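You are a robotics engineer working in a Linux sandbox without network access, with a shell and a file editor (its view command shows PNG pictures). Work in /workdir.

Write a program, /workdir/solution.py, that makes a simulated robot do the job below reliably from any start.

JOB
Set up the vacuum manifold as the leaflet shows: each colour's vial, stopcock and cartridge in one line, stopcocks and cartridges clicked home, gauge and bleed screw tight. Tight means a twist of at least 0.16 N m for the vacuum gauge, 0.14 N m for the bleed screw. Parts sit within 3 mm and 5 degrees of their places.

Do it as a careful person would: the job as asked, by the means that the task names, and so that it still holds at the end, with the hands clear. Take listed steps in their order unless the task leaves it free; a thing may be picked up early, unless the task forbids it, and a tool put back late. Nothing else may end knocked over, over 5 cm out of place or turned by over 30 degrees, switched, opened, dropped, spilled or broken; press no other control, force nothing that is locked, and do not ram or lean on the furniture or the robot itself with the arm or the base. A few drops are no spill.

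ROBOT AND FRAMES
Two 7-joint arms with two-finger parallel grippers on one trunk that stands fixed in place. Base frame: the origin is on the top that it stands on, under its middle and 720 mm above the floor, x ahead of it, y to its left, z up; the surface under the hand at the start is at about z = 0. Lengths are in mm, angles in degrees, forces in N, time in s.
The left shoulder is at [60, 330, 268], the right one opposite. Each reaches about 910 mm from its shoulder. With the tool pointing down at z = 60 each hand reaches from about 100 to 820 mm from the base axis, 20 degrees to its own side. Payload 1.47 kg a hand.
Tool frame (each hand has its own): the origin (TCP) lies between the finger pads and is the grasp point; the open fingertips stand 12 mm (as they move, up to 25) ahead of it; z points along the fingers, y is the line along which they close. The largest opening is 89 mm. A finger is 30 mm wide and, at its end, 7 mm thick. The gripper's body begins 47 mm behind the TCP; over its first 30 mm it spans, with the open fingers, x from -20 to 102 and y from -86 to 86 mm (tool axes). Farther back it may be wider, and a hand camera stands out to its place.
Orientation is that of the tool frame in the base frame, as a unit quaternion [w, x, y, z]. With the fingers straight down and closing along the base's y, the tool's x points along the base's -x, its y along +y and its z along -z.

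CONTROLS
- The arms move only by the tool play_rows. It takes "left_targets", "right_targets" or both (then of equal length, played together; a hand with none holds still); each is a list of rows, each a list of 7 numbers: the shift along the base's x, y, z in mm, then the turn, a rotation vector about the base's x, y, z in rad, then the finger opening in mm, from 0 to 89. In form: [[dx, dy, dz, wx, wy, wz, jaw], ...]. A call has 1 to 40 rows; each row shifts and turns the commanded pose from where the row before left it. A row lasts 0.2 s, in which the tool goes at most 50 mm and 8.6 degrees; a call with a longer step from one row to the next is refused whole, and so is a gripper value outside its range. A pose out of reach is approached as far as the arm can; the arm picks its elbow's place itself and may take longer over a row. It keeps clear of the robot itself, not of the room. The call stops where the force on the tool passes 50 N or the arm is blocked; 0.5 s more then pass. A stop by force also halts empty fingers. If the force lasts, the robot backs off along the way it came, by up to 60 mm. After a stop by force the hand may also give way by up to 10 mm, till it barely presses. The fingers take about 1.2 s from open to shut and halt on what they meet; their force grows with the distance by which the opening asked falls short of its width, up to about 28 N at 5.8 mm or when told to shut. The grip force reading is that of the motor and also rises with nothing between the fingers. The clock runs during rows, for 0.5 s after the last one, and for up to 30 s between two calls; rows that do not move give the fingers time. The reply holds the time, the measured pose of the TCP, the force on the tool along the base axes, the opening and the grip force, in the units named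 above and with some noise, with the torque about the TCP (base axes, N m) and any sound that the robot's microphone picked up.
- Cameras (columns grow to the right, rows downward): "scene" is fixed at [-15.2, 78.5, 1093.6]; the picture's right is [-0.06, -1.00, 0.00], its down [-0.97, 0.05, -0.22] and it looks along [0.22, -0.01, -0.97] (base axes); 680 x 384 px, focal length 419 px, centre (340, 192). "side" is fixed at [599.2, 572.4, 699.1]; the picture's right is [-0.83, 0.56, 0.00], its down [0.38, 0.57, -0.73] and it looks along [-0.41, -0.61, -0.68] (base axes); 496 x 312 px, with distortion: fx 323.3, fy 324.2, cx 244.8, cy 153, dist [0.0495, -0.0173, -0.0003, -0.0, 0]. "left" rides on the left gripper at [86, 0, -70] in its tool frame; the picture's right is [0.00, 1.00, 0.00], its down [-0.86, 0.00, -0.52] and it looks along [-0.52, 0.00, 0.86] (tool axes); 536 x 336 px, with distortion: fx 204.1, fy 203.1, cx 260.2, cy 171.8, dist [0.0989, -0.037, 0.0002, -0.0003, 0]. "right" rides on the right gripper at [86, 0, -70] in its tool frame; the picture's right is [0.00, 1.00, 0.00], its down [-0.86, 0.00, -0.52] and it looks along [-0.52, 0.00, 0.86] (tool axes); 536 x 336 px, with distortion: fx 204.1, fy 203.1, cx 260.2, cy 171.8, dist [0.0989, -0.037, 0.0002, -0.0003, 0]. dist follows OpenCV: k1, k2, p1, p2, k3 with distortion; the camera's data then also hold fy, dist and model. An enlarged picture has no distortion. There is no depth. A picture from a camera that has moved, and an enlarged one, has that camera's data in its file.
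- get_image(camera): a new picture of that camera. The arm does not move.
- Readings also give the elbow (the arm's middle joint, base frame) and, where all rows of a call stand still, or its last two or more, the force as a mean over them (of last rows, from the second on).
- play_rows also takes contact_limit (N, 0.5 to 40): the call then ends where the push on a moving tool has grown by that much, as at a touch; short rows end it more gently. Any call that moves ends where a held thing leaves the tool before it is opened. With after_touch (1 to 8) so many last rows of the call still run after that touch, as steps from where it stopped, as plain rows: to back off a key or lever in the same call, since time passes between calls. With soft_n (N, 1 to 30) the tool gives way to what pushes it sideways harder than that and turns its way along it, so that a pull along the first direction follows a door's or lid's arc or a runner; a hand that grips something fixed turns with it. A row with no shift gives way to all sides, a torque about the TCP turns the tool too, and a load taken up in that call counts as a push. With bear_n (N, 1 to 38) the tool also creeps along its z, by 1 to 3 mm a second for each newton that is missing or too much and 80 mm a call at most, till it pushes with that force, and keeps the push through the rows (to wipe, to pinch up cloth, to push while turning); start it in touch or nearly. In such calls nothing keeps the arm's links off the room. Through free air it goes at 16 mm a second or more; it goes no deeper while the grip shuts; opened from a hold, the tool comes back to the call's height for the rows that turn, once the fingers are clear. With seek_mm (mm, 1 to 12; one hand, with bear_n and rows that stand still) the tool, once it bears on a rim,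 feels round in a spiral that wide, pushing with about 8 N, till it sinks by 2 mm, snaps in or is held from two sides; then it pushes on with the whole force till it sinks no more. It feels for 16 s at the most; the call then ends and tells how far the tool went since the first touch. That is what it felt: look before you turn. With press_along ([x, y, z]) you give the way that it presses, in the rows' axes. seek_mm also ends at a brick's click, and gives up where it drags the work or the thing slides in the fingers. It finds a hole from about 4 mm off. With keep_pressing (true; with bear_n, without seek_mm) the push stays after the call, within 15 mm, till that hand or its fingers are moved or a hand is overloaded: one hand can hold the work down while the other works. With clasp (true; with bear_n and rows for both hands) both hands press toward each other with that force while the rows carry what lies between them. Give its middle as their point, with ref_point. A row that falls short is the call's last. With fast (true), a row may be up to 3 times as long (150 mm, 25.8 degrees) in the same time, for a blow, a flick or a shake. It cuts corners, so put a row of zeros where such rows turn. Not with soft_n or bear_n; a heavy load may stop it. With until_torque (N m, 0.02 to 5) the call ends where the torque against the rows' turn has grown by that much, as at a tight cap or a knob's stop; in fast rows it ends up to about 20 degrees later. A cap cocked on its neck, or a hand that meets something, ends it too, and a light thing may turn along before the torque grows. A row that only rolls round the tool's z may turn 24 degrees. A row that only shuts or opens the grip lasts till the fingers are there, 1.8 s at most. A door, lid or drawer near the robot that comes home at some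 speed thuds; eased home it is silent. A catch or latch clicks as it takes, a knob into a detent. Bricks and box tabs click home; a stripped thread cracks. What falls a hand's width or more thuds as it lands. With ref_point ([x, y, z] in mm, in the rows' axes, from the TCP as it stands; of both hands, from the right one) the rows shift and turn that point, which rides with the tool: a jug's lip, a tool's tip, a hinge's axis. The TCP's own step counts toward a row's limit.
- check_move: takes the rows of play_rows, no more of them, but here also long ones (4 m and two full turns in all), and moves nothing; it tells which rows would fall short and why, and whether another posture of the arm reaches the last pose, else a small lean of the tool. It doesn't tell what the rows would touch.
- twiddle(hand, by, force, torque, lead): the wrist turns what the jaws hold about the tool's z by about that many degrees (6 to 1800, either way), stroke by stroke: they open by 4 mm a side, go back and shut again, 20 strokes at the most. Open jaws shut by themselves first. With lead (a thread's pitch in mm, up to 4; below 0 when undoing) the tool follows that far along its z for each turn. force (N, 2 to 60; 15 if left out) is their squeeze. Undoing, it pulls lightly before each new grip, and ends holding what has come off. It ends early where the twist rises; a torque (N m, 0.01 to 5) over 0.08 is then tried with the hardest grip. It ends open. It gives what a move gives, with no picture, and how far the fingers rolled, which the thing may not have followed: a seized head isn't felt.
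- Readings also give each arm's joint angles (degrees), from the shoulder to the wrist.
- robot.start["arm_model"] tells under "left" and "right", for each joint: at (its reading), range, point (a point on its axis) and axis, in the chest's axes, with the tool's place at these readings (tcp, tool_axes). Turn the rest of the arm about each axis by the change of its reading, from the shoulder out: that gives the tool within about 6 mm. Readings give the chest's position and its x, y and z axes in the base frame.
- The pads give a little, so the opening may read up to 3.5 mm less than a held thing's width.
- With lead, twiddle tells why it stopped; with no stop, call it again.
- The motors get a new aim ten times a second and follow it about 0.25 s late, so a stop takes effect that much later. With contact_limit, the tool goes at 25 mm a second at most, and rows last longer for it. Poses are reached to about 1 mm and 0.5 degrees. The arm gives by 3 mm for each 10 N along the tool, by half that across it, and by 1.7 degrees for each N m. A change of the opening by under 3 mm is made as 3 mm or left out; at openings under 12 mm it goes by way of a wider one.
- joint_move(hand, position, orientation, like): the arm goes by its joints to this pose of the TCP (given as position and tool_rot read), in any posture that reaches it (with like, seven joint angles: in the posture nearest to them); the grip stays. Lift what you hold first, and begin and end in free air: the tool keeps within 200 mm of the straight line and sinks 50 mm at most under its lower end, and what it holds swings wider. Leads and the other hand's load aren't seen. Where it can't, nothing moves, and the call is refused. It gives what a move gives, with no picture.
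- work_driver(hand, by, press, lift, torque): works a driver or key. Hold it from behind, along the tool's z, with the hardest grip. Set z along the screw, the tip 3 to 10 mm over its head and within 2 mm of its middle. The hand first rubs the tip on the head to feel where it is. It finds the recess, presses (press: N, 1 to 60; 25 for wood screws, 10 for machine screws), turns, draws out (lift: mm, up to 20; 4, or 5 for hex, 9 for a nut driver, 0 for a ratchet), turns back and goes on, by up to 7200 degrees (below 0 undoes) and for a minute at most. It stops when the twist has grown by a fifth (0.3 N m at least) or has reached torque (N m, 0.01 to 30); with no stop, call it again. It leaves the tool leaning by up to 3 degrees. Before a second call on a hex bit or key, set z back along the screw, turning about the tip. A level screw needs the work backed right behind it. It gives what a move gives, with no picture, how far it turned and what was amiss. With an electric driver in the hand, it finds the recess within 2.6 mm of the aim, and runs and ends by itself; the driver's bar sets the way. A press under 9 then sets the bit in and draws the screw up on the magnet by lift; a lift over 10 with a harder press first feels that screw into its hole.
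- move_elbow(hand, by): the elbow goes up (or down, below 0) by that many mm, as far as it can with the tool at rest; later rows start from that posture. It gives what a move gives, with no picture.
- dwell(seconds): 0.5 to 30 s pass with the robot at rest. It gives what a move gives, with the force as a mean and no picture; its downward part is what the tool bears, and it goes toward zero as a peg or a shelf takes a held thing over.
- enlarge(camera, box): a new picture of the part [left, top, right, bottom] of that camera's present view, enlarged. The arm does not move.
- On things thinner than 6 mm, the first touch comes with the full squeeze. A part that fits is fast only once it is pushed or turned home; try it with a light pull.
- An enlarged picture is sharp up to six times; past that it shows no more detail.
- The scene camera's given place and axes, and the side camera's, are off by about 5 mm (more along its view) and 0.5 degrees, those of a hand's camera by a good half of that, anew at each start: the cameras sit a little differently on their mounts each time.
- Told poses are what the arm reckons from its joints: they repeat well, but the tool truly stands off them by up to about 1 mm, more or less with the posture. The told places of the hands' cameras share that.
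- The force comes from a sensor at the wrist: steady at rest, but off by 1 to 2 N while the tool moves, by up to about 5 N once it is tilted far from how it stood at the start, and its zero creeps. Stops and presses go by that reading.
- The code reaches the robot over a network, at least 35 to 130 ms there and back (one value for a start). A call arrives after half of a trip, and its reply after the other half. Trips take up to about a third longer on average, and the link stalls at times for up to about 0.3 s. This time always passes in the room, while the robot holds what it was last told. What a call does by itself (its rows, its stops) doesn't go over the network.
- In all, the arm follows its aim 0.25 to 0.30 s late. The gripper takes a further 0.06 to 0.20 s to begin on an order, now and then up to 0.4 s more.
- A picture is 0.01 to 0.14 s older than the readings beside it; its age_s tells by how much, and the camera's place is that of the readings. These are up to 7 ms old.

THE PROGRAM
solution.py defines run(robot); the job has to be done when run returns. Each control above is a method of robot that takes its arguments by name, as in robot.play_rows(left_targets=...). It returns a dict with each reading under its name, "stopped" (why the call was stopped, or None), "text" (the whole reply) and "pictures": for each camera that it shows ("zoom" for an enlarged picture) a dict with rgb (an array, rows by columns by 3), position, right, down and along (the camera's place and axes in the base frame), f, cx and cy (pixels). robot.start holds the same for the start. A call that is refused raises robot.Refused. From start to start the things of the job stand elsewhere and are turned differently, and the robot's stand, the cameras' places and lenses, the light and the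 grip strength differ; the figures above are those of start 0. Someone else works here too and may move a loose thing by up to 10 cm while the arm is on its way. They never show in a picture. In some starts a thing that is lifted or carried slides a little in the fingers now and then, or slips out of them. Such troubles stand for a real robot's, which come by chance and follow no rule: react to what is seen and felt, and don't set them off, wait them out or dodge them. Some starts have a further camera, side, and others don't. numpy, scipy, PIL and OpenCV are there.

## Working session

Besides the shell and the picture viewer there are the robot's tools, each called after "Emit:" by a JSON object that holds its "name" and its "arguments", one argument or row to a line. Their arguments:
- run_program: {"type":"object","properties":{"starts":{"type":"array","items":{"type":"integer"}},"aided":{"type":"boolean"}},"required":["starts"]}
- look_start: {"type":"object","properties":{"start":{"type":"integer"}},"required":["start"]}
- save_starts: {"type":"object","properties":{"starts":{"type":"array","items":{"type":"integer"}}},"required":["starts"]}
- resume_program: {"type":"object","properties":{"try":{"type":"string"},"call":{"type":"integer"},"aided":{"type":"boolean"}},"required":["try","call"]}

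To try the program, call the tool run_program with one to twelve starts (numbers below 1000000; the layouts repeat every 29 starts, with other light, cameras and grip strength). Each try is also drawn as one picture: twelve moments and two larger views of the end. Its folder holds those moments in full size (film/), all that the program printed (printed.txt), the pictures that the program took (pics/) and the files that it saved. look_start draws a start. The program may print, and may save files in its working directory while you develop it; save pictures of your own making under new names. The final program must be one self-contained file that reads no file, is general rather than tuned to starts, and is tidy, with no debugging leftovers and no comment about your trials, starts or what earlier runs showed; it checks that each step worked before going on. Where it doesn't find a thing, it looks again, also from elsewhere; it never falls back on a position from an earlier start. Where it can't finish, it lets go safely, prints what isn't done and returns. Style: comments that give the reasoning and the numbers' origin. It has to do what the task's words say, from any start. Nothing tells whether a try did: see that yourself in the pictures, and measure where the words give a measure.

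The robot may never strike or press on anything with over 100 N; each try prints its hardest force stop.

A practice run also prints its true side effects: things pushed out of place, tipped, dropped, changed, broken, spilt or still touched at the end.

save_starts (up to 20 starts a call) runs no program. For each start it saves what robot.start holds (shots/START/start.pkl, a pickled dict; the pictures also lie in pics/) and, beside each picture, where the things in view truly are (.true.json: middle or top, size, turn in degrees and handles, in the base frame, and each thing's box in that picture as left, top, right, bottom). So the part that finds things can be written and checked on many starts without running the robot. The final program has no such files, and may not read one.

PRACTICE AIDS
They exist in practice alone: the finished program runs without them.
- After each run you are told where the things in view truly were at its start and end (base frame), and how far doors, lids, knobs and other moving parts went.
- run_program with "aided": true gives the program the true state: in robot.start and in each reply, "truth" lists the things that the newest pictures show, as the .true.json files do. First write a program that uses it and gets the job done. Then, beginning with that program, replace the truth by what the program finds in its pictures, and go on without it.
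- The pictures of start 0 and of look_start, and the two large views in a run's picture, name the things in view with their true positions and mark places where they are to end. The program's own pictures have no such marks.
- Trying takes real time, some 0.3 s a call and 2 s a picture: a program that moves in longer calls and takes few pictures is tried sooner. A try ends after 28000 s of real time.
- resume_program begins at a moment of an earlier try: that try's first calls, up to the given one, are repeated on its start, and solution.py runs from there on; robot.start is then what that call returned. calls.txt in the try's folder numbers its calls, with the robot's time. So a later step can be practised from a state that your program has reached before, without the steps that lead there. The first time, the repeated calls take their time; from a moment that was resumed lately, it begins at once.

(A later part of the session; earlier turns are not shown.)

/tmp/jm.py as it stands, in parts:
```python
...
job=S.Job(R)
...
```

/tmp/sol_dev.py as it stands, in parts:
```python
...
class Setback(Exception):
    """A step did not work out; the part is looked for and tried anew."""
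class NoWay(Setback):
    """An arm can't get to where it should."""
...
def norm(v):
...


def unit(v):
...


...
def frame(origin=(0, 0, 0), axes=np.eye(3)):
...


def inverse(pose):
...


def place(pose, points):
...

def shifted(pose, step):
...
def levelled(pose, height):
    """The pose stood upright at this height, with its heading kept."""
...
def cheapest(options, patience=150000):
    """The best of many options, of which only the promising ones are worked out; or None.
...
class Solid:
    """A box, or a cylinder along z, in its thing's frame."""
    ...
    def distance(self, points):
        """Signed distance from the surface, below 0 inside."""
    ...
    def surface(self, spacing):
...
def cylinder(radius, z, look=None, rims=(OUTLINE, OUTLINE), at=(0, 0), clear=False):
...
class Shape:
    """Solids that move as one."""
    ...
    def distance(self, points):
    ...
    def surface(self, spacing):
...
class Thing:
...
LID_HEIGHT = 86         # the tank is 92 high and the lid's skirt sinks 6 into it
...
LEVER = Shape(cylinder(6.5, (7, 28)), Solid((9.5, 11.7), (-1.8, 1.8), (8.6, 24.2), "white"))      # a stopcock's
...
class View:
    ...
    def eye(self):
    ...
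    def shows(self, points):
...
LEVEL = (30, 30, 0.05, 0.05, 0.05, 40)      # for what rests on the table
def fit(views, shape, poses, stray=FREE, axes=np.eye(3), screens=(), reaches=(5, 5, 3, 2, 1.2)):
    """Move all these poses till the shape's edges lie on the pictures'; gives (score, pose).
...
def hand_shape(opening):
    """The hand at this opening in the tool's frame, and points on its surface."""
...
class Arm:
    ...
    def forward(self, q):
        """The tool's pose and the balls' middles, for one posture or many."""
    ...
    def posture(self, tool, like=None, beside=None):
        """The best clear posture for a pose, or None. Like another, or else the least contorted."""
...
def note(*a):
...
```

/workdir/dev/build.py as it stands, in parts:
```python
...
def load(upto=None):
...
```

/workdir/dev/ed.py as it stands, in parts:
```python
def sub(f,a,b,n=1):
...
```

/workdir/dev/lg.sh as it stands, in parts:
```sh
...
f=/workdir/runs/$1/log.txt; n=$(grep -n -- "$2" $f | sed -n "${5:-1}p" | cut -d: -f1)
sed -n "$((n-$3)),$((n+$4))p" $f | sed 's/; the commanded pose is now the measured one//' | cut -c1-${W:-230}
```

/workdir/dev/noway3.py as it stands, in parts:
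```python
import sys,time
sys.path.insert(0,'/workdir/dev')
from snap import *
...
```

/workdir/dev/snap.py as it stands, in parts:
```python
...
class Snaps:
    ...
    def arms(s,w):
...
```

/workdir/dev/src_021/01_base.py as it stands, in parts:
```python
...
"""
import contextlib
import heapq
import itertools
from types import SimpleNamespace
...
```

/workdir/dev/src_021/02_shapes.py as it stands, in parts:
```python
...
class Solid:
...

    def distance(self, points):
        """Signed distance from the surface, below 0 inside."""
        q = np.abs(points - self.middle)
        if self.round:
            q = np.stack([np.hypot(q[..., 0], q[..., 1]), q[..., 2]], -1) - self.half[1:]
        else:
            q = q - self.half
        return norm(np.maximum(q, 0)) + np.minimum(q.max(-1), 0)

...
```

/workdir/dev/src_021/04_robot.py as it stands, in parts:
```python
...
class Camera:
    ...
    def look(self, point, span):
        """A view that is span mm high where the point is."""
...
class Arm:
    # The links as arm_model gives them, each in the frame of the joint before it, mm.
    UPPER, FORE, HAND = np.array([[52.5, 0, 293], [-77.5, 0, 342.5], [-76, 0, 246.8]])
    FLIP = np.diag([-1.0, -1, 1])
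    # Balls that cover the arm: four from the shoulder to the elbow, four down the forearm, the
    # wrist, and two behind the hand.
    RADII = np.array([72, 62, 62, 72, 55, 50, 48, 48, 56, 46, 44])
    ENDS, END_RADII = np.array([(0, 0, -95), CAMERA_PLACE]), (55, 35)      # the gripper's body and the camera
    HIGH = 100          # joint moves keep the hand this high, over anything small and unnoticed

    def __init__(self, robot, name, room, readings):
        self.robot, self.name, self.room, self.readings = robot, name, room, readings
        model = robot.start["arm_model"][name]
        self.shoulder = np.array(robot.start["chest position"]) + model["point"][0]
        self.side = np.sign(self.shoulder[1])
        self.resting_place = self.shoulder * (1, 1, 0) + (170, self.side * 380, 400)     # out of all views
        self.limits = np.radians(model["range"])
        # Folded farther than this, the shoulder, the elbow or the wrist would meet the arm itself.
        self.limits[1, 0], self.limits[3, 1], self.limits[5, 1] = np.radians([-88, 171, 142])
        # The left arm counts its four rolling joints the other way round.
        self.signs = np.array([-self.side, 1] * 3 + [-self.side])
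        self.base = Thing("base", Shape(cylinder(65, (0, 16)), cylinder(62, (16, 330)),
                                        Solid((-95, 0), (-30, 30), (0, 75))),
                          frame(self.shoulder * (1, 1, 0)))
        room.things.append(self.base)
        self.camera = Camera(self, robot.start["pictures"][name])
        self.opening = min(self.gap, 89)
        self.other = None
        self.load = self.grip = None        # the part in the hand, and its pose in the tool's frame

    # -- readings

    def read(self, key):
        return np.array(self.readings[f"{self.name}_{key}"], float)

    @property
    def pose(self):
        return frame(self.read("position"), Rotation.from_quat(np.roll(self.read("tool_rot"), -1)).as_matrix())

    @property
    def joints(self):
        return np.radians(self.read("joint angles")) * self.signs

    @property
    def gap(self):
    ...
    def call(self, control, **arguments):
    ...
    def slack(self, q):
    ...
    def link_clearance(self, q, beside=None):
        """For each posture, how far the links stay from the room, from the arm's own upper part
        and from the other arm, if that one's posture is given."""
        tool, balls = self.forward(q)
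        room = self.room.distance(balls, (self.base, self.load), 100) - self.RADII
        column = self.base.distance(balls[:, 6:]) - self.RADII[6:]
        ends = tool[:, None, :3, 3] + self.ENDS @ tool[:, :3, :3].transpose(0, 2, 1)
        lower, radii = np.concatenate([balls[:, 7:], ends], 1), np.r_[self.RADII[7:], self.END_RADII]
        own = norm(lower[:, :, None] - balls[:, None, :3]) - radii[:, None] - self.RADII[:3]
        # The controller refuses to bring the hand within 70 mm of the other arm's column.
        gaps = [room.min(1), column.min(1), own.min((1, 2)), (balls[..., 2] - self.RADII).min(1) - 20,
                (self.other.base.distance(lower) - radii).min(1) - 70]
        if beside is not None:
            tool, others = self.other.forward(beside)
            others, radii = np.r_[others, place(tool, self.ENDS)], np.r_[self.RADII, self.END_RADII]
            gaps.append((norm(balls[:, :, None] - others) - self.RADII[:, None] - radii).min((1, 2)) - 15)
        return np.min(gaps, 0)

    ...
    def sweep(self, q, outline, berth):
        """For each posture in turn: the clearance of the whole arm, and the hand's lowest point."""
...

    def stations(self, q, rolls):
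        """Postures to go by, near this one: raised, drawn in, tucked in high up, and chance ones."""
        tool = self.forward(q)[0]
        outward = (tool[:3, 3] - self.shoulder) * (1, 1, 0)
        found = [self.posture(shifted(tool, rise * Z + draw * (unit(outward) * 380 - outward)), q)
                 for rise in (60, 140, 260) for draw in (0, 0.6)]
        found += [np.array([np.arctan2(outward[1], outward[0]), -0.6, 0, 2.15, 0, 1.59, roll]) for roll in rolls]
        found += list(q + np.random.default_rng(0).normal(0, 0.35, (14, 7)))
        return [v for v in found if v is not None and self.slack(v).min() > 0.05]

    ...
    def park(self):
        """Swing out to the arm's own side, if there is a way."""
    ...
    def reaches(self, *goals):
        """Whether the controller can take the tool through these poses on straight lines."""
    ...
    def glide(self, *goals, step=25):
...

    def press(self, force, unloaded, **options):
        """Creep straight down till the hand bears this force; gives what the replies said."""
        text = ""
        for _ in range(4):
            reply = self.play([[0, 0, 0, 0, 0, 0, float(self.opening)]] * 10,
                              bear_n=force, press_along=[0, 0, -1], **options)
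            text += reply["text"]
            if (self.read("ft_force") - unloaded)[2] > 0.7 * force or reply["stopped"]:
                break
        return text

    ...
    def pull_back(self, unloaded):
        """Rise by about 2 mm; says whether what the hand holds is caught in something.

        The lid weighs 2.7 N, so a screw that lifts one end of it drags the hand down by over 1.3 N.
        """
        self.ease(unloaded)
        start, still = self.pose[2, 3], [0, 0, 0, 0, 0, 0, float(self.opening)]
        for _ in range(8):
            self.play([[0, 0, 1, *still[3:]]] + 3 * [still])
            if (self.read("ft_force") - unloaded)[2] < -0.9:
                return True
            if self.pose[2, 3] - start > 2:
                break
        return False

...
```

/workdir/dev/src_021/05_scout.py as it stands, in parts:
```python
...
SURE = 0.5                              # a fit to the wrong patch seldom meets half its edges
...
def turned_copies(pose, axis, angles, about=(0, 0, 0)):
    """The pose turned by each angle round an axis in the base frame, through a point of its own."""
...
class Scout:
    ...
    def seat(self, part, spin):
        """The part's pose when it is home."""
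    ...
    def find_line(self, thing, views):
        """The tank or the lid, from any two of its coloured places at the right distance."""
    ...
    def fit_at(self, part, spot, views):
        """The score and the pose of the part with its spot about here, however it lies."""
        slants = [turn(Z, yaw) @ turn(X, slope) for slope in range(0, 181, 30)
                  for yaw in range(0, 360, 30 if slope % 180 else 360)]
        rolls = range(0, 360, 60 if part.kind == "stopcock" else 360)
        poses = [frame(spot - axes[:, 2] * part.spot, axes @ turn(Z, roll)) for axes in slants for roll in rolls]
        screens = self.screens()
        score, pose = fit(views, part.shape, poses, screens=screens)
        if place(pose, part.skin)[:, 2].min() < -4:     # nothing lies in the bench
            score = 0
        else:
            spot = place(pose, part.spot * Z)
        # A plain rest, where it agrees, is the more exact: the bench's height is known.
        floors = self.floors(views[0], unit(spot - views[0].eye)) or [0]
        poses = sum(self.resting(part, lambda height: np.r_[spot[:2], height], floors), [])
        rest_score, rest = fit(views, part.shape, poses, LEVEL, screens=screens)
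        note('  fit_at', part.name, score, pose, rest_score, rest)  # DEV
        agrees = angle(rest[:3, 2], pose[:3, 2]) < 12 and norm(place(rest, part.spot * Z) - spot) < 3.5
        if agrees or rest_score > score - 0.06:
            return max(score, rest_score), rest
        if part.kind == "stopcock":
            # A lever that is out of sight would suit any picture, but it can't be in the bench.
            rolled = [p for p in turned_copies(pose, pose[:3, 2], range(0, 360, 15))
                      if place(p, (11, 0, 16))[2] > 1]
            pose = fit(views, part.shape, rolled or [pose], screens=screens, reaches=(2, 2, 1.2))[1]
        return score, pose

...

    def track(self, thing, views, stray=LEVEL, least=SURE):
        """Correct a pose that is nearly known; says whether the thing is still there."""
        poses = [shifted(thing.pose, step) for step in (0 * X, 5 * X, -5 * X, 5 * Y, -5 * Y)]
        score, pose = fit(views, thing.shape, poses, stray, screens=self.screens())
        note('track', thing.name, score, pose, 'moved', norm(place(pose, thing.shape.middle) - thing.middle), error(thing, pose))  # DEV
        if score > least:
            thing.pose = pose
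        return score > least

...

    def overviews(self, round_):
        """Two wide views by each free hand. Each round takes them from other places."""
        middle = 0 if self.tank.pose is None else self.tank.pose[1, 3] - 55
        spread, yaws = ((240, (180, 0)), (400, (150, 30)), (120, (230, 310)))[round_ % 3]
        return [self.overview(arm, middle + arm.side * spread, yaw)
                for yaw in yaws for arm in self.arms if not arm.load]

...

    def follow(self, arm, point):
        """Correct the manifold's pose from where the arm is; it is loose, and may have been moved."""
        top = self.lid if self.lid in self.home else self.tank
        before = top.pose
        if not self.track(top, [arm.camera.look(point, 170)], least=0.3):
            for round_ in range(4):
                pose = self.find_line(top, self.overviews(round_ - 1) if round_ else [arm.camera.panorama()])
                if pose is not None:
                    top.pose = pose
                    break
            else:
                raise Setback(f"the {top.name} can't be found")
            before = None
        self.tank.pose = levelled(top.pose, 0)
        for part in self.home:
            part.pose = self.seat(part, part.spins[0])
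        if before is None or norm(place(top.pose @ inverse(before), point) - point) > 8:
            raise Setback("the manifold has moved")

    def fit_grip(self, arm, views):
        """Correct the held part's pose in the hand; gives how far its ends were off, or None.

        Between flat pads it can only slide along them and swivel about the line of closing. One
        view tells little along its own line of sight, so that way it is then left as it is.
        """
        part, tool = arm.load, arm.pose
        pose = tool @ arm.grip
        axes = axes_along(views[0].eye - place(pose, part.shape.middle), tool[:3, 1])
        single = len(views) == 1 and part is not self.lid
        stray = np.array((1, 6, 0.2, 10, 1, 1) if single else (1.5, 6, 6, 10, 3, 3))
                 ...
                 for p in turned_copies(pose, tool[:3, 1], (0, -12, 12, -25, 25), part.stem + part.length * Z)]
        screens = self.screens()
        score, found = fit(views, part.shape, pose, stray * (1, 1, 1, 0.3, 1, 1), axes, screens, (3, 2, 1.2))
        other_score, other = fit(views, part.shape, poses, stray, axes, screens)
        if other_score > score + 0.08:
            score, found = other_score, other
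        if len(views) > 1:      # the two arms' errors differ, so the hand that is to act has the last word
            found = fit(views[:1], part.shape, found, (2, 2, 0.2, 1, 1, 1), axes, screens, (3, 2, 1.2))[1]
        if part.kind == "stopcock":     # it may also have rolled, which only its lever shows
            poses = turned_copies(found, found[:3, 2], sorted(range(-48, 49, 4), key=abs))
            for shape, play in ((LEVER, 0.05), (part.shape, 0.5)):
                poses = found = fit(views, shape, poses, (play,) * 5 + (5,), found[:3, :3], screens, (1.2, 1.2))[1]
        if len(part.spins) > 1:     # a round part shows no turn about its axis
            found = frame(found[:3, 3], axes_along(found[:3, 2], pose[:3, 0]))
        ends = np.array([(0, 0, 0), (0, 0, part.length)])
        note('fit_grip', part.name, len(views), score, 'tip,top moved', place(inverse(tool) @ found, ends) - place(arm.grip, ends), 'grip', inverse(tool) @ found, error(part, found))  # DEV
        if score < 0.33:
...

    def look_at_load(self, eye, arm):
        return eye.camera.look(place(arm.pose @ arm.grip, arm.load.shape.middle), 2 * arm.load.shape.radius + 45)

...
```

Emit:
{"name": "run_program", "arguments": {
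  "starts": [12]
}}

```text
start 12: the program ran to its end; ended at 164 s after 140 calls; force stops 0; side effects: none; picture: runs/023_start12/film.png
truly, at the start (base frame, mm): manifold lid middle [263.0, 131.0, 19.0], turned 3.0 degrees; red collection vial middle [355.0, 280.0, 42.0], turned -55.0 degrees; yellow collection vial middle [279.0, 228.0, 42.0], turned -55.0 degrees; green collection vial middle [393.0, 306.0, 42.0], turned -55.0 degrees; blue collection vial middle [317.0, 254.0, 42.0], turned -55.0 degrees; vacuum gauge middle [270.0, -527.0, 19.0], turned 167.0 degrees; bleed screw middle [375.0, -88.0, 15.0], turned -137.0 degrees; red stopcock middle [135.0, -169.0, 5.0], turned -165.0 degrees; yellow stopcock middle [348.0, -190.0, 6.0], turned -24.0 degrees; green stopcock middle [344.0, -522.0, 6.0], turned 54.0 degrees; blue stopcock middle [92.0, -411.0, 5.0], turned -57.0 degrees; red cartridge middle [392.0, -39.0, 9.0], turned 171.0 degrees; yellow cartridge middle [186.0, -23.0, 9.0], turned -101.0 degrees; green cartridge middle [185.0, -195.0, 9.0], turned -113.0 degrees; blue cartridge middle [426.0, -306.0, 9.0], turned 96.0 degrees; leaflet middle [559.0, -90.0, 133.0], turned -90.0 degrees
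truly, at the end (base frame, mm): manifold lid middle [263.0, 131.0, 19.0], turned 3.0 degrees; red collection vial middle [355.0, 280.0, 42.0], turned -55.0 degrees; yellow collection vial middle [279.0, 228.0, 42.0], turned -55.0 degrees; green collection vial middle [393.0, 306.0, 42.0], turned -55.0 degrees; blue collection vial middle [317.0, 254.0, 42.0], turned -55.0 degrees; vacuum gauge middle [270.0, -527.0, 19.0], turned 167.0 degrees; bleed screw middle [375.0, -88.0, 15.0], turned -137.0 degrees; red stopcock middle [135.0, -169.0, 5.0], turned -165.0 degrees; yellow stopcock middle [348.0, -190.0, 6.0], turned -24.0 degrees; green stopcock middle [344.0, -522.0, 6.0], turned 54.0 degrees; blue stopcock middle [92.0, -411.0, 5.0], turned -57.0 degrees; red cartridge middle [392.0, -39.0, 9.0], turned 171.0 degrees; yellow cartridge middle [186.0, -23.0, 9.0], turned -101.0 degrees; green cartridge middle [185.0, -195.0, 9.0], turned -113.0 degrees; blue cartridge middle [426.0, -306.0, 9.0], turned 96.0 degrees; pump head middle [270.0, -850.0, 62.0], turned -90.0 degrees
```

```bash
cd /workdir; python dev/build.py; cat > /tmp/pr.py <<'E'
import sys,re; sys.path.insert(0,'/tmp')
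from jm import *
P=pickle.load(open(sorted(glob.glob('/workdir/runs/023_*/probe.pkl'))[0],'rb'))
for d in P:
    m=re.search(r'row (\d): ([^;]*); short by ([\d.]+)',d['text'])
    if not m: print(d['arm'][0],d['pitch'],d['roll'],d['text'][:60]); continue
    arm=job.arms[d['arm']=='right']; tool=S.shifted(d['tool'],d['out']*float(m[3]))
    shape=S.hand_shape(d['opening'])[0]
    ds=[arm.base.distance(S.place(tool,s.surface(4))).min() for s in shape.solids]
    q=arm.posture(tool,d['q'])
    b=arm.forward(q)[1] if q is not None else None
    print(d['arm'][0],d['pitch'],d['roll'],'row',m[1],m[2][:28],'| r %.0f'%(40+float(m[3])),'tips %.0f mid %.0f up %.0f knuck %.0f body %.0f %.0f sock %.0f cam %.0f'%(min(ds[0],ds[5]),min(ds[1],ds[6]),min(ds[2],ds[7]),min(ds[3],ds[4],ds[8],ds[9]),ds[10],ds[11],ds[12],min(ds[13:])), None if b is None else (arm.base.distance(b[6:])-arm.RADII[6:]))
E
python /tmp/pr.py
```

```text
880 moves; refused 28
r 0 0 row 2 the arm would meet the robot | r 124 tips 45 mid 44 up 47 knuck 58 body 39 29 sock 9 cam 95 None
r 0 45 row 2 the arm would meet the robot | r 118 tips 29 mid 24 up 24 knuck 16 body 6 -4 sock 8 cam 76 None
r 0 90 row 2 the arm would meet the robot | r 147 tips 63 mid 57 up 55 knuck 21 body 32 31 sock 69 cam 79 [79. 76. 94. 39. 41.]
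r 0 135 row 2 the arm would meet the robot | r 126 tips 37 mid 32 up 32 knuck 23 body 13 4 sock 78 cam 3 None
r 0 180 row 2 the arm would meet the robot | r 177 tips 97 mid 96 up 98 knuck 110 body 92 82 sock 148 cam 3 [81. 79. 95. 69. 71.]
r 12 0 row 2 joint 4 at its end (1 is at  | r 125 tips 41 mid 44 up 50 knuck 62 body 50 47 sock 27 cam 115 [86. 85. 96. 69. 57.]
r 12 45 row 2 joint 4 at its end (1 is at  | r 125 tips 31 mid 32 up 33 knuck 29 body 23 21 sock 32 cam 101 [85. 84. 95. 69. 57.]
r 12 90 row 2 the arm would meet the robot | r 127 tips 38 mid 37 up 37 knuck 9 body 23 29 sock 66 cam 72 [87. 87. 98. 71. 59.]
r 12 135 row 2 joint 4, 7 at its end (1 is  | r 129 tips 35 mid 36 up 37 knuck 33 body 27 25 sock 97 cam 14 [88. 87. 99. 73. 61.]
r 12 180 row 2 the arm would meet the robot | r 158 tips 73 mid 76 up 83 knuck 94 body 83 80 sock 144 cam -3 [115. 121. 135. 102.  90.]
r 20 0 row 2 the arm would meet the robot | r 94 tips 7 mid 15 up 21 knuck 35 body 26 28 sock 9 cam 95 [92. 91. 99. 71. 51.]
r 20 45 row 2 the arm would meet the robot | r 97 tips 2 mid 5 up 8 knuck 10 body 4 6 sock 17 cam 86 [ 94.  94. 103.  74.  54.]
r 20 90 row 2 joint 4 at its end (1 is at  | r 118 tips 26 mid 29 up 31 knuck 7 body 22 33 sock 68 cam 70 [112. 116. 125.  95.  75.]
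r 20 135 row 2 the arm would meet the robot | r 101 tips 5 mid 9 up 12 knuck 14 body 8 10 sock 79 cam 1 [96. 88. 95. 78. 58.]
r 20 180 row 2 the arm would meet the robot | r 150 tips 63 mid 68 up 76 knuck 89 body 82 84 sock 146 cam -0 [139. 149. 162. 127. 107.]
r 30 0 row 2 the arm would meet the robot | r 90 tips 1 mid 10 up 19 knuck 34 body 32 39 sock 21 cam 104 [129. 131. 137. 107.  76.]
r 30 45 row 2 the arm would meet the robot | r 100 tips 4 mid 8 up 15 knuck 19 body 18 26 sock 35 cam 102 [136. 140. 147. 117.  86.]
r 30 90 row 2 the arm would meet the robot | r 103 tips 10 mid 15 up 19 knuck 2 body 19 34 sock 67 cam 66 [139. 144. 151. 120.  89.]
r 30 135 row 2 the arm would meet the robot | r 101 tips 5 mid 9 up 16 knuck 20 body 19 27 sock 91 cam 11 [136. 141. 148. 118.  87.]
r 30 180 row 2 the arm would meet the robot | r 121 tips 31 mid 41 up 50 knuck 64 body 63 70 sock 127 cam -13 [103.  89.  94. 138. 107.]
r 42 0 row 2 the arm would meet the robot | r 100 tips 11 mid 21 up 33 knuck 47 body 52 67 sock 51 cam 121 [ 79.  77.  94. 159. 118.]
r 42 45 row 2 the arm would meet the robot | r 106 tips 9 mid 16 up 26 knuck 32 body 38 53 sock 60 cam 115 [ 81.  79.  97. 165. 124.]
r 42 90 row 2 the arm would meet the robot | r 103 tips 10 mid 16 up 24 knuck 15 body 33 54 sock 82 cam 76 [ 79.  77.  94. 162. 121.]
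r 42 135 row 2 the arm would meet the robot | r 107 tips 10 mid 17 up 27 knuck 33 body 39 54 sock 108 cam 30 [ 82.  80.  98. 166. 125.]
r 42 180 row 2 the arm would meet the robot | r 101 tips 10 mid 22 up 34 knuck 48 body 53 68 sock 116 cam -11 [ 80.  79.  94. 160. 119.]
r 55 0 row 2 the arm would meet the robot | r 103 tips 12 mid 25 up 39 knuck 54 body 66 88 sock 74 cam 121 [116. 124. 144. 200. 148.]
r 55 45 row 2 the arm would meet the robot | r 106 tips 9 mid 20 up 33 knuck 40 body 54 75 sock 80 cam 116 [120. 131. 147. 203. 151.]
r 55 90 row 2 the arm would meet the robot | r 106 tips 12 mid 22 up 34 knuck 33 body 52 79 sock 100 cam 88 [123. 135. 147. 203. 151.]
r 55 135 row 2 the arm would meet the robot | r 107 tips 10 mid 21 up 34 knuck 41 body 55 76 sock 118 cam 49 [124. 135. 148. 204. 152.]
r 55 180 row 2 the arm would meet the robot | r 94 tips 4 mid 16 up 31 knuck 45 body 57 79 sock 115 cam 9 [132. 138. 144. 191. 139.]
l 0 0 row 2 the arm would meet the robot | r 123 tips 45 mid 44 up 47 knuck 60 body 38 28 sock 8 cam 94 None
l 0 45 row 2 the arm would meet the robot | r 133 tips 38 mid 33 up 33 knuck 27 body 20 11 sock 23 cam 90 None
l 0 90 row 2 the arm would meet the robot | r 181 tips 88 mid 82 up 79 knuck 49 body 66 65 sock 102 cam 110 [111. 118. 138.  73.  75.]
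l 0 135 row 2 the arm would meet the robot | r 178 tips 83 mid 78 up 77 knuck 68 body 64 56 sock 129 cam 41 [ 92.  93. 111.  70.  72.]
l 0 180 row 2 the arm would meet the robot | r 177 tips 99 mid 98 up 99 knuck 112 body 92 82 sock 148 cam 3 [ 99. 103. 121.  69.  71.]
l 12 0 row 2 the arm would meet the robot | r 127 tips 45 mid 47 up 54 knuck 67 body 52 49 sock 29 cam 117 [88. 87. 98. 71. 60.]
l 12 45 row 2 the arm would meet the robot | r 127 tips 28 mid 29 up 30 knuck 29 body 25 23 sock 34 cam 104 [87. 86. 97. 71. 60.]
l 12 90 row 2 the arm would meet the robot | r 129 tips 31 mid 32 up 31 knuck 5 body 25 31 sock 68 cam 74 [ 89.  88. 100.  73.  62.]
l 12 135 row 2 the arm would meet the robot | r 127 tips 28 mid 29 up 30 knuck 29 body 25 23 sock 95 cam 13 [87. 86. 97. 71. 60.]
l 12 180 row 2 the arm would meet the robot | r 156 tips 73 mid 76 up 82 knuck 95 body 81 78 sock 143 cam -5 [114. 120. 133. 100.  89.]
l 20 0 row 2 the arm would meet the robot | r 93 tips 9 mid 16 up 22 knuck 38 body 26 27 sock 8 cam 95 [92. 91. 98. 71. 50.]
l 20 45 row 2 the arm would meet the robot | r 106 tips 8 mid 9 up 13 knuck 17 body 13 15 sock 25 cam 95 [100.  93.  99.  84.  63.]
l 20 90 row 2 the arm would meet the robot | r 119 tips 20 mid 22 up 23 knuck 2 body 23 34 sock 69 cam 72 [113. 116. 127.  97.  76.]
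l 20 135 row 2 the arm would meet the robot | r 100 tips 2 mid 3 up 7 knuck 11 body 7 9 sock 79 cam 0 [ 97.  97. 106.  78.  57.]
l 20 180 row 2 the arm would meet the robot | r 141 tips 56 mid 61 up 69 knuck 83 body 74 75 sock 137 cam -9 [133. 141. 153. 119.  98.]
l 30 0 row 2 the arm would meet the robot | r 87 tips 1 mid 10 up 19 knuck 35 body 29 37 sock 18 cam 101 [127. 129. 134. 104.  74.]
l 30 45 row 2 the arm would meet the robot | r 110 tips 10 mid 14 up 21 knuck 26 body 28 36 sock 45 cam 112 [103.  90.  94. 127.  97.]
l 30 90 row 2 the arm would meet the robot | r 110 tips 11 mid 14 up 19 knuck 4 body 26 41 sock 74 cam 72 [103.  90.  95. 127.  97.]
l 30 135 row 2 the arm would meet the robot | r 106 tips 6 mid 10 up 17 knuck 22 body 24 32 sock 96 cam 15 [140. 146. 155. 123.  93.]
l 30 180 row 2 the arm would meet the robot | r 120 tips 32 mid 42 up 51 knuck 66 body 62 70 sock 126 cam -14 [102.  89.  94. 137. 107.]
l 42 0 row 2 the arm would meet the robot | r 97 tips 11 mid 21 up 32 knuck 48 body 49 64 sock 48 cam 118 [ 80.  78.  94. 156. 115.]
l 42 45 row 2 the arm would meet the robot | r 110 tips 10 mid 17 up 27 knuck 34 body 42 57 sock 64 cam 118 [ 84.  82. 101. 169. 128.]
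l 42 90 row 2 the arm would meet the robot | r 109 tips 10 mid 16 up 24 knuck 17 body 39 61 sock 88 cam 81 [ 83.  82. 100. 168. 127.]
l 42 135 row 2 the arm would meet the robot | r 106 tips 6 mid 13 up 23 knuck 30 body 38 53 sock 107 cam 30 [ 81.  78.  97. 165. 124.]
l 42 180 row 2 the arm would meet the robot | r 96 tips 9 mid 20 up 31 knuck 48 body 48 63 sock 111 cam -16 [ 82.  82.  94. 155. 114.]
l 55 0 row 2 the arm would meet the robot | r 100 tips 13 mid 25 up 39 knuck 55 body 63 85 sock 72 cam 118 [114. 122. 141. 197. 146.]
l 55 45 row 2 the arm would meet the robot | r 108 tips 9 mid 20 up 33 knuck 41 body 56 77 sock 82 cam 118 [122. 133. 149. 205. 154.]
l 55 90 row 2 the arm would meet the robot | r 107 tips 9 mid 19 up 31 knuck 30 body 53 80 sock 101 cam 89 [123. 134. 148. 204. 153.]
l 55 135 row 2 the arm would meet the robot | r 104 tips 5 mid 16 up 29 knuck 37 body 52 73 sock 115 cam 47 [121. 132. 145. 201. 150.]
l 55 180 row 2 the arm would meet the robot | r 90 tips 3 mid 15 up 30 knuck 46 body 53 75 sock 111 cam 5 [126. 132. 138. 187. 136.]
```

```bash
cd /workdir; n=$(grep -n "^SET vacuum gauge" runs/021_start113/log.txt | head -1 | cut -d: -f1); sed -n "$((n-18)),$((n+75))p" runs/021_start113/log.txt | sed 's/; the commanded pose is now the measured one//; s/stopped in row [0-9]* ([a-z]* hand)://' | grep -v "joint\|^@" | cut -c1-250
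```

```text
   . 344.7 #225 r play_  [329.6, -19.6, 171.6] F [-0.6, -0.1, -1.2] gap 39.2 
fit_grip vacuum gauge 2 0.67 tip,top moved [[-1.37, 0.34, -0.02], [-1.36, 0.25, -0.1]] grip [[-6.9, 0.4, 13.2] z[0.995, -0.004, 0.101] x[-0.0, -1.0, -0.0]] pic #229 err [-0.1, 0.2, 0.6] tilt 48/48 yaw -24.0
   . 351.3 #231 l play_  [328.9, 39.9, 206.1] F [0.3, -0.3, 1.6] gap 53.6 
fit_grip vacuum gauge 3 0.64 tip,top moved [[0.22, 0.04, -0.1], [0.22, 0.11, -0.11]] grip [[-6.7, 0.5, 13.1] z[0.995, -0.003, 0.1] x[-0.0, -1.0, -0.0]] pic #232 err [0.1, 0.1, 1.0] tilt 48/48 yaw -24.0
   . 352.5 #234 l play_  [330.8, 40.2, 207.2] F [0.0, -0.4, 1.3] gap 53.6 
   . 355.1 #235 l play_ {'contact_limit': 4} [330.2, 21.7, 190.6] F [0.3, -0.3, 1.1] gap 53.6 
   . 357.0 #236 l play_  [329.9, 21.8, 190.6] F [-0.2, -0.1, 1.4] gap 39.2 
   . 358.2 #237 r play_  [329.7, -19.6, 171.4] F [-0.5, -0.5, -0.4] gap 53.2 
   . 359.6 #238 r play_  [329.8, -79.4, 225.5] F [-0.5, -0.8, -0.5] gap 53.2 
SET vacuum gauge left [[324.0, 315.2, 152.3] z[-0.002, -0.0, -1.0] x[1.0, 0.0, -0.0]] cost 0.07
   . 370.6 #244 l play_  [323.4, 314.7, 180.4] F [0.2, -0.2, 0.3] gap 39.2 
track manifold lid 0.68 [[330.0, 210.5, 86.0] z[0.0, 0.0, 1.0] x[0.0, -1.0, 0.0]] moved 0.54 pic #245 err [-0.0, -0.5, 0.0] tilt 0/0 yaw -90.0
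fit_grip vacuum gauge 1 0.81 tip,top moved [[0.52, 0.01, 0.42], [0.21, -0.03, 0.42]] grip [[0.9, 0.0, 49.2] z[-0.011, -0.001, -1.0] x[-0.0, -1.0, 0.0]] pic #246 err [1.0, -0.3, 0.4] tilt 0/0 yaw -124.0
   . 371.8 #247 l play_  [323.9, 316.2, 180.0] F [-0.1, -0.1, 0.0] gap 39.2 
   . 372.9 #248 l dwell {'seconds': 0.5} [323.8, 316.1, 179.7] F [0.1, -0.2, -0.1] gap 39.2 
   . 375.1 #249 l play_ {'contact_limit': 4} [323.6, 315.1, 163.8] F [0.1, 0.1, 0.4] gap 39.2 
   . 375.9 #250 l play_  [323.7, 315.1, 164.0] F [0.0, -0.1, 0.5] gap 39.2 
   . 378.5 #251 l play_ {'bear_n': 5, 'soft_n': 2} [323.5, 315.5, 155.6] F [-1.9, 0.7, 5.0] gap 39.2 
  light gauge [0.16, 0.15, 2.9]
   . 379.3 #252 l play_  [323.5, 315.5, 155.6] F [-1.1, 0.4, 3.3] gap 39.2 
   . 380.1 #253 l play_  [323.5, 315.5, 155.6] F [-1.0, 0.5, 3.2] gap 39.2 
   . 380.9 #254 l play_  [323.4, 315.4, 155.7] F [2.2, 2.5, 0.1] gap 39.2 
   . 382.4 #255 l play_  [323.4, 315.4, 155.9] F [1.3, 0.0, 0.1] gap 39.2 
   . 384.6 #256 l play_  [323.2, 316.1, 158.3] F [1.7, -1.1, 0.0] gap 39.2 
   . 402.0 #257 l play_ {'bear_n': 9, 'seek_mm': 4} [323.5, 316.7, 154.3] F [1.4, 3.3, 6.8] gap 39.2 ['the left tool went since the first touch: [-0.5, 0.6, -1.4]']
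  seek gauge [-0.65, 0.16, 1.61]
   . 403.0 #258 l play_  [323.4, 316.7, 154.4] F [3.9, 1.3, 2.3] gap 39.2 
   . 404.4 #259 l play_  [323.2, 316.7, 154.4] F [4.6, 1.1, 0.3] gap 39.2 
   . 405.8 #260 l play_  [322.8, 315.9, 154.4] F [4.3, -1.0, 0.1] gap 39.2 
   . 407.2 #261 l play_  [322.4, 316.0, 154.7] F [3.8, -1.1, 0.1] gap 39.2 
   . 408.6 #262 l play_  [322.4, 316.0, 154.7] F [3.6, -0.8, 0.0] gap 39.2 
   . 410.0 #263 l play_  [322.1, 315.8, 156.5] F [1.2, 0.7, 0.1] gap 39.2 
SETBACK the vacuum gauge didn't go in
   . 410.8 #264 l play_  [322.1, 315.8, 156.6] F [1.4, 0.9, 0.1] gap 39.2 
   . 412.6 #265 l play_  [321.4, 315.3, 184.3] F [-0.1, 0.0, 0.1] gap 39.2 
SET vacuum gauge left [[323.9, 315.1, 152.7] z[-0.001, -0.011, -1.0] x[-0.0, 1.0, -0.01]] cost 0.07
   . 416.2 #268 l play_  [324.9, 315.5, 180.6] F [-0.3, 0.0, 0.1] gap 39.2 
track manifold lid 0.46 [[328.8, 209.5, 86.0] z[0.0, 0.0, 1.0] x[0.0, -1.0, 0.0]] moved 1.54 pic #269 err [-0.2, 0.5, 0.0] tilt 0/0 yaw -90.0
fit_grip vacuum gauge 1 0.77 tip,top moved [[0.25, -0.65, -0.42], [-1.27, -0.41, -0.37]] grip [[1.2, -0.6, 48.8] z[-0.052, 0.005, -0.999] x[-0.0, -1.0, -0.0]] pic #270 err [0.3, -0.6, -1.0] tilt 2/3 yaw -34.0
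   . 417.3 #271 l play_  [321.9, 315.3, 180.2] F [0.0, -0.2, 0.1] gap 39.2 
   . 418.4 #272 l dwell {'seconds': 0.5} [322.2, 315.3, 180.5] F [0.2, -0.2, 0.2] gap 39.2 
   . 420.6 #273 l play_ {'contact_limit': 4} [323.0, 316.0, 162.1] F [0.0, -0.1, 0.5] gap 39.2 
   . 421.4 #274 l play_  [323.1, 316.0, 162.3] F [-0.1, 0.1, 0.5] gap 39.2 
   . 424.0 #275 l play_ {'bear_n': 5, 'soft_n': 2} [323.2, 316.2, 154.2] F [-2.3, 0.4, 5.1] gap 39.2 
  light gauge [0.64, 0.37, 1.93]
   . 424.9 #276 l play_  [322.9, 316.2, 154.1] F [2.3, -0.5, 2.5] gap 39.2 
   . 426.3 #277 l play_  [322.9, 316.2, 154.1] F [0.7, -0.1, 0.9] gap 39.2 
   . 427.7 #278 l play_  [322.9, 316.2, 154.2] F [0.8, -0.1, 0.3] gap 39.2 
   . 429.1 #279 l play_  [322.7, 316.2, 155.7] F [0.3, -0.7, 0.0] gap 39.2 
   . 430.5 #280 l play_  [322.5, 316.4, 156.8] F [0.0, -0.2, 0.1] gap 39.2 
   . 441.9 #281 l play_ {'bear_n': 9, 'seek_mm': 4} [322.4, 316.6, 153.4] F [-0.4, 1.0, 0.6] gap 39.2 ['the left tool went since the first touch: [-0.8, 0.6, -0.5]', ' it sank and bears again, or is held from two sides']
  seek gauge [0.18, 0.02, 1.16]
   . 443.4 #282 l play_  [322.3, 316.6, 153.5] F [0.0, -0.4, 0.3] gap 39.2 
   . 444.8 #283 l play_  [322.7, 316.7, 154.9] F [-0.3, -0.3, 0.3] gap 39.2 
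   . 446.2 #284 l play_  [322.5, 316.8, 156.1] F [-0.3, -0.1, 0.2] gap 39.2 
SETBACK the vacuum gauge didn't go in
   . 447.0 #285 l play_  [322.5, 316.8, 156.1] F [0.1, -0.2, 0.2] gap 39.2 
   . 448.0 #286 l play_  [322.4, 316.8, 183.9] F [0.0, 0.0, 0.3] gap 39.2 
ASIDE vacuum gauge left [[308.4, -239.5, 48.8] z[0.052, 0.0, -0.999] x[-1.0, 0.0, -0.05]]
   . 454.0 #289 l play_  [308.7, -239.3, 108.8] F [-0.3, -0.5, -1.3] gap 39.2 
   . 456.2 #290 l play_ {'contact_limit': 3} [308.5, -238.9, 82.8] F [0.0, 0.1, -0.8] gap 39.2 [" the force on the tool changed by as much as was asked; the commanded pose now lies on the row's line, as far along as the tool got"]
   . 457.4 #291 l play_  [308.9, -239.2, 83.1] F [-0.1, -0.2, 0.1] gap 53.2 
   . 458.5 #292 l play_  [308.6, -239.2, 111.3] F [-0.3, -0.1, -0.3] gap 53.2 
  fit_at bleed screw 0.79 [[197.8, 225.0, -0.4] z[-0.036, 0.025, 0.999] x[0.86, -0.5, 0.04]] 0.78 [[197.0, 225.6, -0.0] z[-0.0, 0.0, 1.0] x[1.0, -0.04, 0.0]]
  fit_at bleed screw 0.43 [[229.6, 151.3, 1.6] z[-0.276, -0.439, 0.855] x[0.74, -0.66, -0.1]] 0.46 [[221.7, 140.9, 30.0] z[-0.0, 0.0, -1.0] x[1.0, -0.04, -0.0]]
  fit_at bleed screw 0.82 [[197.9, 225.1, -0.3] z[-0.038, 0.02, 0.999] x[0.94, -0.34, 0.04]] 0.77 [[197.0, 225.6, -0.0] z[-0.0, 0.0, 1.0] x[0.99, -0.13, 0.0]]
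  fit_at bleed screw 0.4 [[223.0, 151.5, 47.8] z[0.003, -0.001, -1.0] x[0.99, -0.17, 0.0]] 0.39 [[222.9, 151.0, 0.0] z[0.0, 0.0, 1.0] x[0.98, -0.18, -0.0]]
  fit_at vacuum gauge 0 [[200.7, 246.7, -5.9] z[-0.253, -0.562, 0.787] x[0.91, -0.41, -0.0]] 0.07 [[193.8, 228.6, -0.0] z[0.0, -0.0, 1.0] x[1.0, 0.02, -0.0]]
locate bleed screw 0.82 [[197.0, 225.6, -0.0] z[-0.0, 0.0, 1.0] x[0.99, -0.13, 0.0]] rivals [0.07] pic #296 err [-0.0, -0.4, -0.1] tilt 0/0 yaw 109.0
PICK bleed screw left set in cost 2.51 tool [[197.0, 225.6, 43.5] z[0.0, -0.0, -1.0] x[-0.61, -0.8, -0.0]] w 23.56 37.56 grip [[0.0, 0.0, 43.5] z[-0.0, -0.0, -1.0] x[-0.5, -0.87, 0.0]] pic #296 err [-0.0, -0.4, -0.1] tilt 0/0 yaw 109.0
   . 488.3 #297 l play_  [305.3, 289.0, 167.2] F [0.5, -0.9, -0.1] gap 37.2 
```

```bash
cd /workdir; cat dev/ed.py; cat > /tmp/e1.py <<'E'
import sys; sys.path.insert(0,'/workdir/dev')
from ed import sub
# --- robot: margins, safe postures, routes
sub('04','''        # Folded farther than this, the shoulder, the elbow or the wrist would meet the arm itself.
        self.limits[1, 0], self.limits[3, 1], self.limits[5, 1] = np.radians([-88, 171, 142])''',
'''        # Folded farther than this, the elbow or the wrist would meet the arm itself; and with the
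        # upper arm leaning farther back, joint_move tends to pick quite another posture.
        self.limits[1, 0], self.limits[3, 1], self.limits[5, 1] = np.radians([-62, 171, 142])''')
sub('04','''        self.base = Thing("base", Shape(cylinder(65, (0, 16)), cylinder(62, (16, 330)),
                                        Solid((-95, 0), (-30, 30), (0, 75))),
                          frame(self.shoulder * (1, 1, 0)))''',
'''        # The column and its cable socket, with the 10 mm that the controller keeps from them.
        self.base = Thing("base", Shape(cylinder(75, (0, 16)), cylinder(72, (16, 330)),
                                        Solid((-105, 0), (-40, 40), (0, 85))),
                          frame(self.shoulder * (1, 1, 0)))''')
sub('04','''        # The controller refuses to bring the hand within 70 mm of the other arm's column.
        gaps = [room.min(1), column.min(1), own.min((1, 2)), (balls[..., 2] - self.RADII).min(1) - 20,
                (self.other.base.distance(lower) - radii).min(1) - 70]''',
'''        # The controller refuses to bring the hand within a further 60 mm of the other arm's column.
        gaps = [room.min(1), column.min(1), own.min((1, 2)), (balls[..., 2] - self.RADII).min(1) - 20,
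                (self.other.base.distance(lower) - radii).min(1) - 60]''')
s=open('/workdir/dev/src/04_robot.py').read()
a=s.index('    def stations(self, q, rolls):'); b=s.index('    @property\n    def parked')
s=s[:a]+'''    def stations(self, q, rolls, count):
        """Postures to go by, near this one: raised, drawn in, tucked in high up, and chance ones."""
        tool, chance = self.forward(q)[0], np.random.default_rng(0)
        outward = (tool[:3, 3] - self.shoulder) * (1, 1, 0)
        steps = [rise * Z + draw * (unit(outward) * 380 - outward) for rise in (60, 140, 260) for draw in (0, 0.6)]
        steps += list(chance.uniform((-90, -90, 30), (90, 90, 200), (count // 3, 3)))
        found = [self.posture(shifted(tool, step), q) for step in steps]
        found += [np.array([np.arctan2(outward[1], outward[0]), -0.6, 0, 2.15, 0, 1.59, roll]) for roll in rolls]
        found += list(q + chance.normal(0, 0.35, (count, 7)))
        # High up, or with the tool pointing up, joint_move is apt to refuse.
        return [v for v in found if v is not None and self.slack(v).min() > 0.05
                and (self.forward(v)[0][2, 2:] < (0.1, 500)).all()]

    def route(self, goal, berth, declined, margin, count):
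        """Postures that lead to the goal on straight lines in joint space, or None."""
        start, outline = self.joints, self.outline()
        gaps, lows = zip(*self.sweep(np.array([start, goal]), outline, berth))
        if gaps[1] < 3:
            return None

        def clear(a, b):
            if np.abs(b - a).max() > self.SHORT and any(norm(b - q) < 0.3 for q in declined):
                return False
            count = int(norm(np.diff(self.forward(np.linspace(a, b, 6))[0][:, :3, 3], axis=0)).sum() / 18
                        + np.abs(b - a).max() / 0.15) + 3
            q = np.linspace(a, b, count)
            q = q[np.argsort(np.abs(np.arange(count) - count / 2) % 4, kind="stable")]
            # An end that lies close to something lowers the demands, but only in its own vicinity.
            away = np.stack([norm(q - start), norm(q - goal)], 1)
            need_gap = np.minimum((np.array(gaps) - 1 + 20 * away).min(1), margin)
            need_low = np.minimum((np.array(lows) - 3 + 60 * away).min(1), self.HIGH)
            return all(gap >= g and low >= h for (gap, low), g, h in
                       zip(self.sweep(q, outline, berth), need_gap, need_low))

        if clear(start, goal):
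            return [goal]
        stations = [goal] + [q for end in (start, goal)
                             for q in self.stations(end, (start[6], goal[6]), count) if clear(q, q)]
        waiting = set(range(len(stations)))

        def leg(way, k):
            yield norm(stations[k] - way[-1]) + norm(goal - stations[k]) - norm(goal - way[-1]) + 0.3 * (k > 0)
            if k not in waiting or not clear(way[-1], stations[k]):
                return None
            waiting.remove(k)
            way = way + [stations[k]]
            return [leg(way, j) for j in waiting] if k else SimpleNamespace(way=way[1:])

        plan = cheapest(leg([start], k) for k in range(1, len(stations)))
        return plan and plan.way

    def travel(self, goal):
        """Go to a posture. The other arm makes way where it comes near and holds nothing."""
        if not (self.other.load or self.other.parked):
            try:
                return self.take_route(goal, 60)
            except NoWay:
                self.other.park()
        self.take_route(goal)

    def take_route(self, goal, berth=10):
        """Follow a route, and work out another where the controller doesn't keep to it."""
        declined, target = [], self.forward(goal)[0]
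        for _ in range(5):
            # A roomy way if there is one, or else a closer search for one that will just do.
            route = self.route(goal, berth, declined, 14, 12) or berth < 60 and self.route(goal, berth, declined, 7, 30)
            if not route:
                break
            declined += [next((q for q in route if not self.swing(q)), goal)]
            if norm(place(inverse(target) @ self.pose, 100 * np.eye(3)) - 100 * np.eye(3)).max() < 10:
                return
        raise NoWay(f"the {self.name} arm has no clear way")

    def swing(self, goal):
        """A joint move, in halves where it would stray more than joint_move allows; says whether
        the arm ended in about this posture."""
        start = self.joints
        way = self.forward(np.linspace(start, goal, 9))[0]
        tips, span = way[:, :3, 3], np.abs(goal - start).max()
        if (norm(tips - np.linspace(tips[0], tips[-1], 9)).max() > 150
                or tips[:, 2].min() < tips[[0, -1], 2].min() - 35):
            return self.swing((start + goal) / 2) and self.swing(goal)
        if span < 0.005:
            return True
        try:
            reply = self.call("joint_move", hand=self.name, position=tips[-1].tolist(),
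                              orientation=np.roll(Rotation.from_matrix(way[-1, :3, :3]).as_quat(), 1).tolist(),
                              like=(np.degrees(goal) * self.signs).tolist())
            if reply["stopped"]:
                raise Setback(f"the {self.name} arm was stopped on its way: {reply['stopped']}")
        except NoWay:
            # Joint moves keep farther from the robot than rows do. Rows leave the elbow to the
            # controller, so they serve only for a short way.
            note('REFUSED', self.name, np.degrees(start).round(), np.degrees(goal).round(), tips[-1], way[-1, :3, 2], 'other', np.degrees(self.other.joints).round())  # DEV
            if span > self.SHORT or not self.reaches(*way[1:]):
                return False
            self.glide(*way[1:], step=45)
        return np.abs(self.joints - goal).max() < 0.45

'''+s[b:]
open('/workdir/dev/src/04_robot.py','w').write(s)
sub('04','''    HIGH = 100          # joint moves keep the hand this high, over anything small and unnoticed
''','''    HIGH = 100          # joint moves keep the hand this high, over anything small and unnoticed
    SHORT = 0.8         # rad: over so short a way, rows and joint moves take the links about alike
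''')
sub('04','''    def press(self, force, unloaded, **options):
        """Creep straight down till the hand bears this force; gives what the replies said."""
        text = ""
        for _ in range(4):
            reply = self.play([[0, 0, 0, 0, 0, 0, float(self.opening)]] * 10,
                              bear_n=force, press_along=[0, 0, -1], **options)
''','''    def press(self, force, unloaded, **options):
        """Creep straight down till the hand bears this force; gives what the replies said.

        The hand gives way to a side force of a third of that, so a chamfer can guide the part in.
        """
        text = ""
        for _ in range(4):
            reply = self.play([[0, 0, 0, 0, 0, 0, float(self.opening)]] * 10, bear_n=force,
                              press_along=[0, 0, -1], **(options or dict(soft_n=max(force / 3, 2))))
''')
sub('04','''        The lid weighs 2.7 N, so a screw that lifts one end of it drags the hand down by over 1.3 N.
''','''        A part that lifts one end of the lid drags the hand down by about 1.3 N or more.
''')
# --- shapes
sub('02','''    def distance(self, points):
        """Signed distance from the surface, below 0 inside."""''','''    def moved(self, step):
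        twin = copy.copy(self)
        twin.middle = self.middle + step
        return twin

    def distance(self, points):
        """Signed distance from the surface, below 0 inside."""''')
sub('01','import contextlib\n','import contextlib\nimport copy\n')
# --- scout
s=open('/workdir/dev/src/05_scout.py').read()
a=s.index('    def follow(self, arm, point):'); b=s.index('    def fit_grip(self, arm, views):')
s=s[:a]+'''    def follow(self, arm, point):
        """Correct the manifold's pose from where the arm is; it is loose, and may have been moved."""
        top = self.lid if self.lid in self.home else self.tank
        before, start = top.pose, arm.pose
        # What has been clicked onto the lid hides its ports, but shows its place just as well.
        fitted = [s.moved(p.line + (p.seat - LID_HEIGHT) * Z) for p in self.home
                  if p.kind in ("stopcock", "cartridge") for s in p.shape.solids if s.round]
        whole = Thing(top.name, Shape(*top.shape.solids, *fitted), before)
        screens = [t for t in self.screens() if t is not top and (t not in self.home or t.kind not in ("stopcock", "cartridge"))]
        if self.track(whole, [arm.camera.look(point, 170)], least=0.35, screens=screens):
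            top.pose = whole.pose
        else:
            for round_ in range(3):
                top.pose = self.find_line(top, self.overviews(round_, [arm.other]))
                if top.pose is not None:
                    break
            arm.other.park()
            if top.pose is None:
                top.pose = before
                raise Setback(f"the {top.name} can't be found")
            if norm(place(top.pose @ inverse(before), point) - point) < 3:
                top.pose = before       # which was seen from nearer
        self.tank.pose = levelled(top.pose, 0)
        for part in self.home:
            part.pose = self.seat(part, part.spins[0])
        if norm(place(top.pose @ inverse(before), point) - point) > 8 or norm(arm.pose - start).max() > 3:
            raise Setback("the manifold has moved")

'''+s[b:]
open('/workdir/dev/src/05_scout.py','w').write(s)
sub('05','''    def track(self, thing, views, stray=LEVEL, least=SURE):''','''    def track(self, thing, views, stray=LEVEL, least=SURE, screens=None):''')
sub('05','''score, pose = fit(views, thing.shape, poses, stray, screens=self.screens())''','''score, pose = fit(views, thing.shape, poses, stray, screens=self.screens() if screens is None else screens)''')
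sub('05','''    def overviews(self, round_):''','''    def overviews(self, round_, arms=None):''')
sub('05','''for yaw in yaws for arm in self.arms if not arm.load]''','''for yaw in yaws for arm in arms or self.arms if not arm.load]''')
sub('05','''        if part.kind == "stopcock":     # it may also have rolled, which only its lever shows
            poses = turned_copies(found, found[:3, 2], sorted(range(-48, 49, 4), key=abs))
            for shape, play in ((LEVER, 0.05), (part.shape, 0.5)):
                poses = found = fit(views, shape, poses, (play,) * 5 + (5,), found[:3, :3], screens, (1.2, 1.2))[1]
''','''        if part.kind == "stopcock":
            found = self.fit_lever(part, found, views)
''')
sub('05','''    def look_at_load(self, eye, arm):''','''    def fit_lever(self, stopcock, pose, views):
        """The pose put right in its turn about the stopcock's axis, which only the lever shows."""
        poses = turned_copies(pose, pose[:3, 2], sorted(range(-48, 49, 4), key=abs))
        for shape, play in ((LEVER, 0.05), (stopcock.shape, 0.5)):
            poses = fit(views, shape, poses, (play,) * 5 + (5,), pose[:3, :3], self.screens(), (1.2, 1.2))[1]
        return poses

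    def look_at_load(self, eye, arm):''')
E
python /tmp/e1.py; python dev/build.py; python dev/noway3.py 021_start114:61,70 021_start110:149 021_start111:179 2>&1 | grep -v "^ start\|^ goal"
```

```text
def sub(f,a,b,n=1):
    import glob
    p=glob.glob('/workdir/dev/src/'+f+'*')[0]; s=open(p).read()
    assert s.count(a)>=1,(f,a)
    assert n==0 or s.count(a)==n,(f,a,s.count(a))
    open(p,'w').write(s.replace(a,b))
== 021_start114 61 left load None other at [ 329.6 -226.2  240.4] other load bleed screw
Traceback (most recent call last):
  File "/workdir/dev/noway3.py", line 26, in <module>
    t=time.time(); r=arm.route(a[0],10); print(' route',None if r is None else len(r),'%.1fs'%(time.time()-t))
                     ~~~~~~~~~^^^^^^^^^
TypeError: Arm.route() missing 3 required positional arguments: 'declined', 'margin', and 'count'
```

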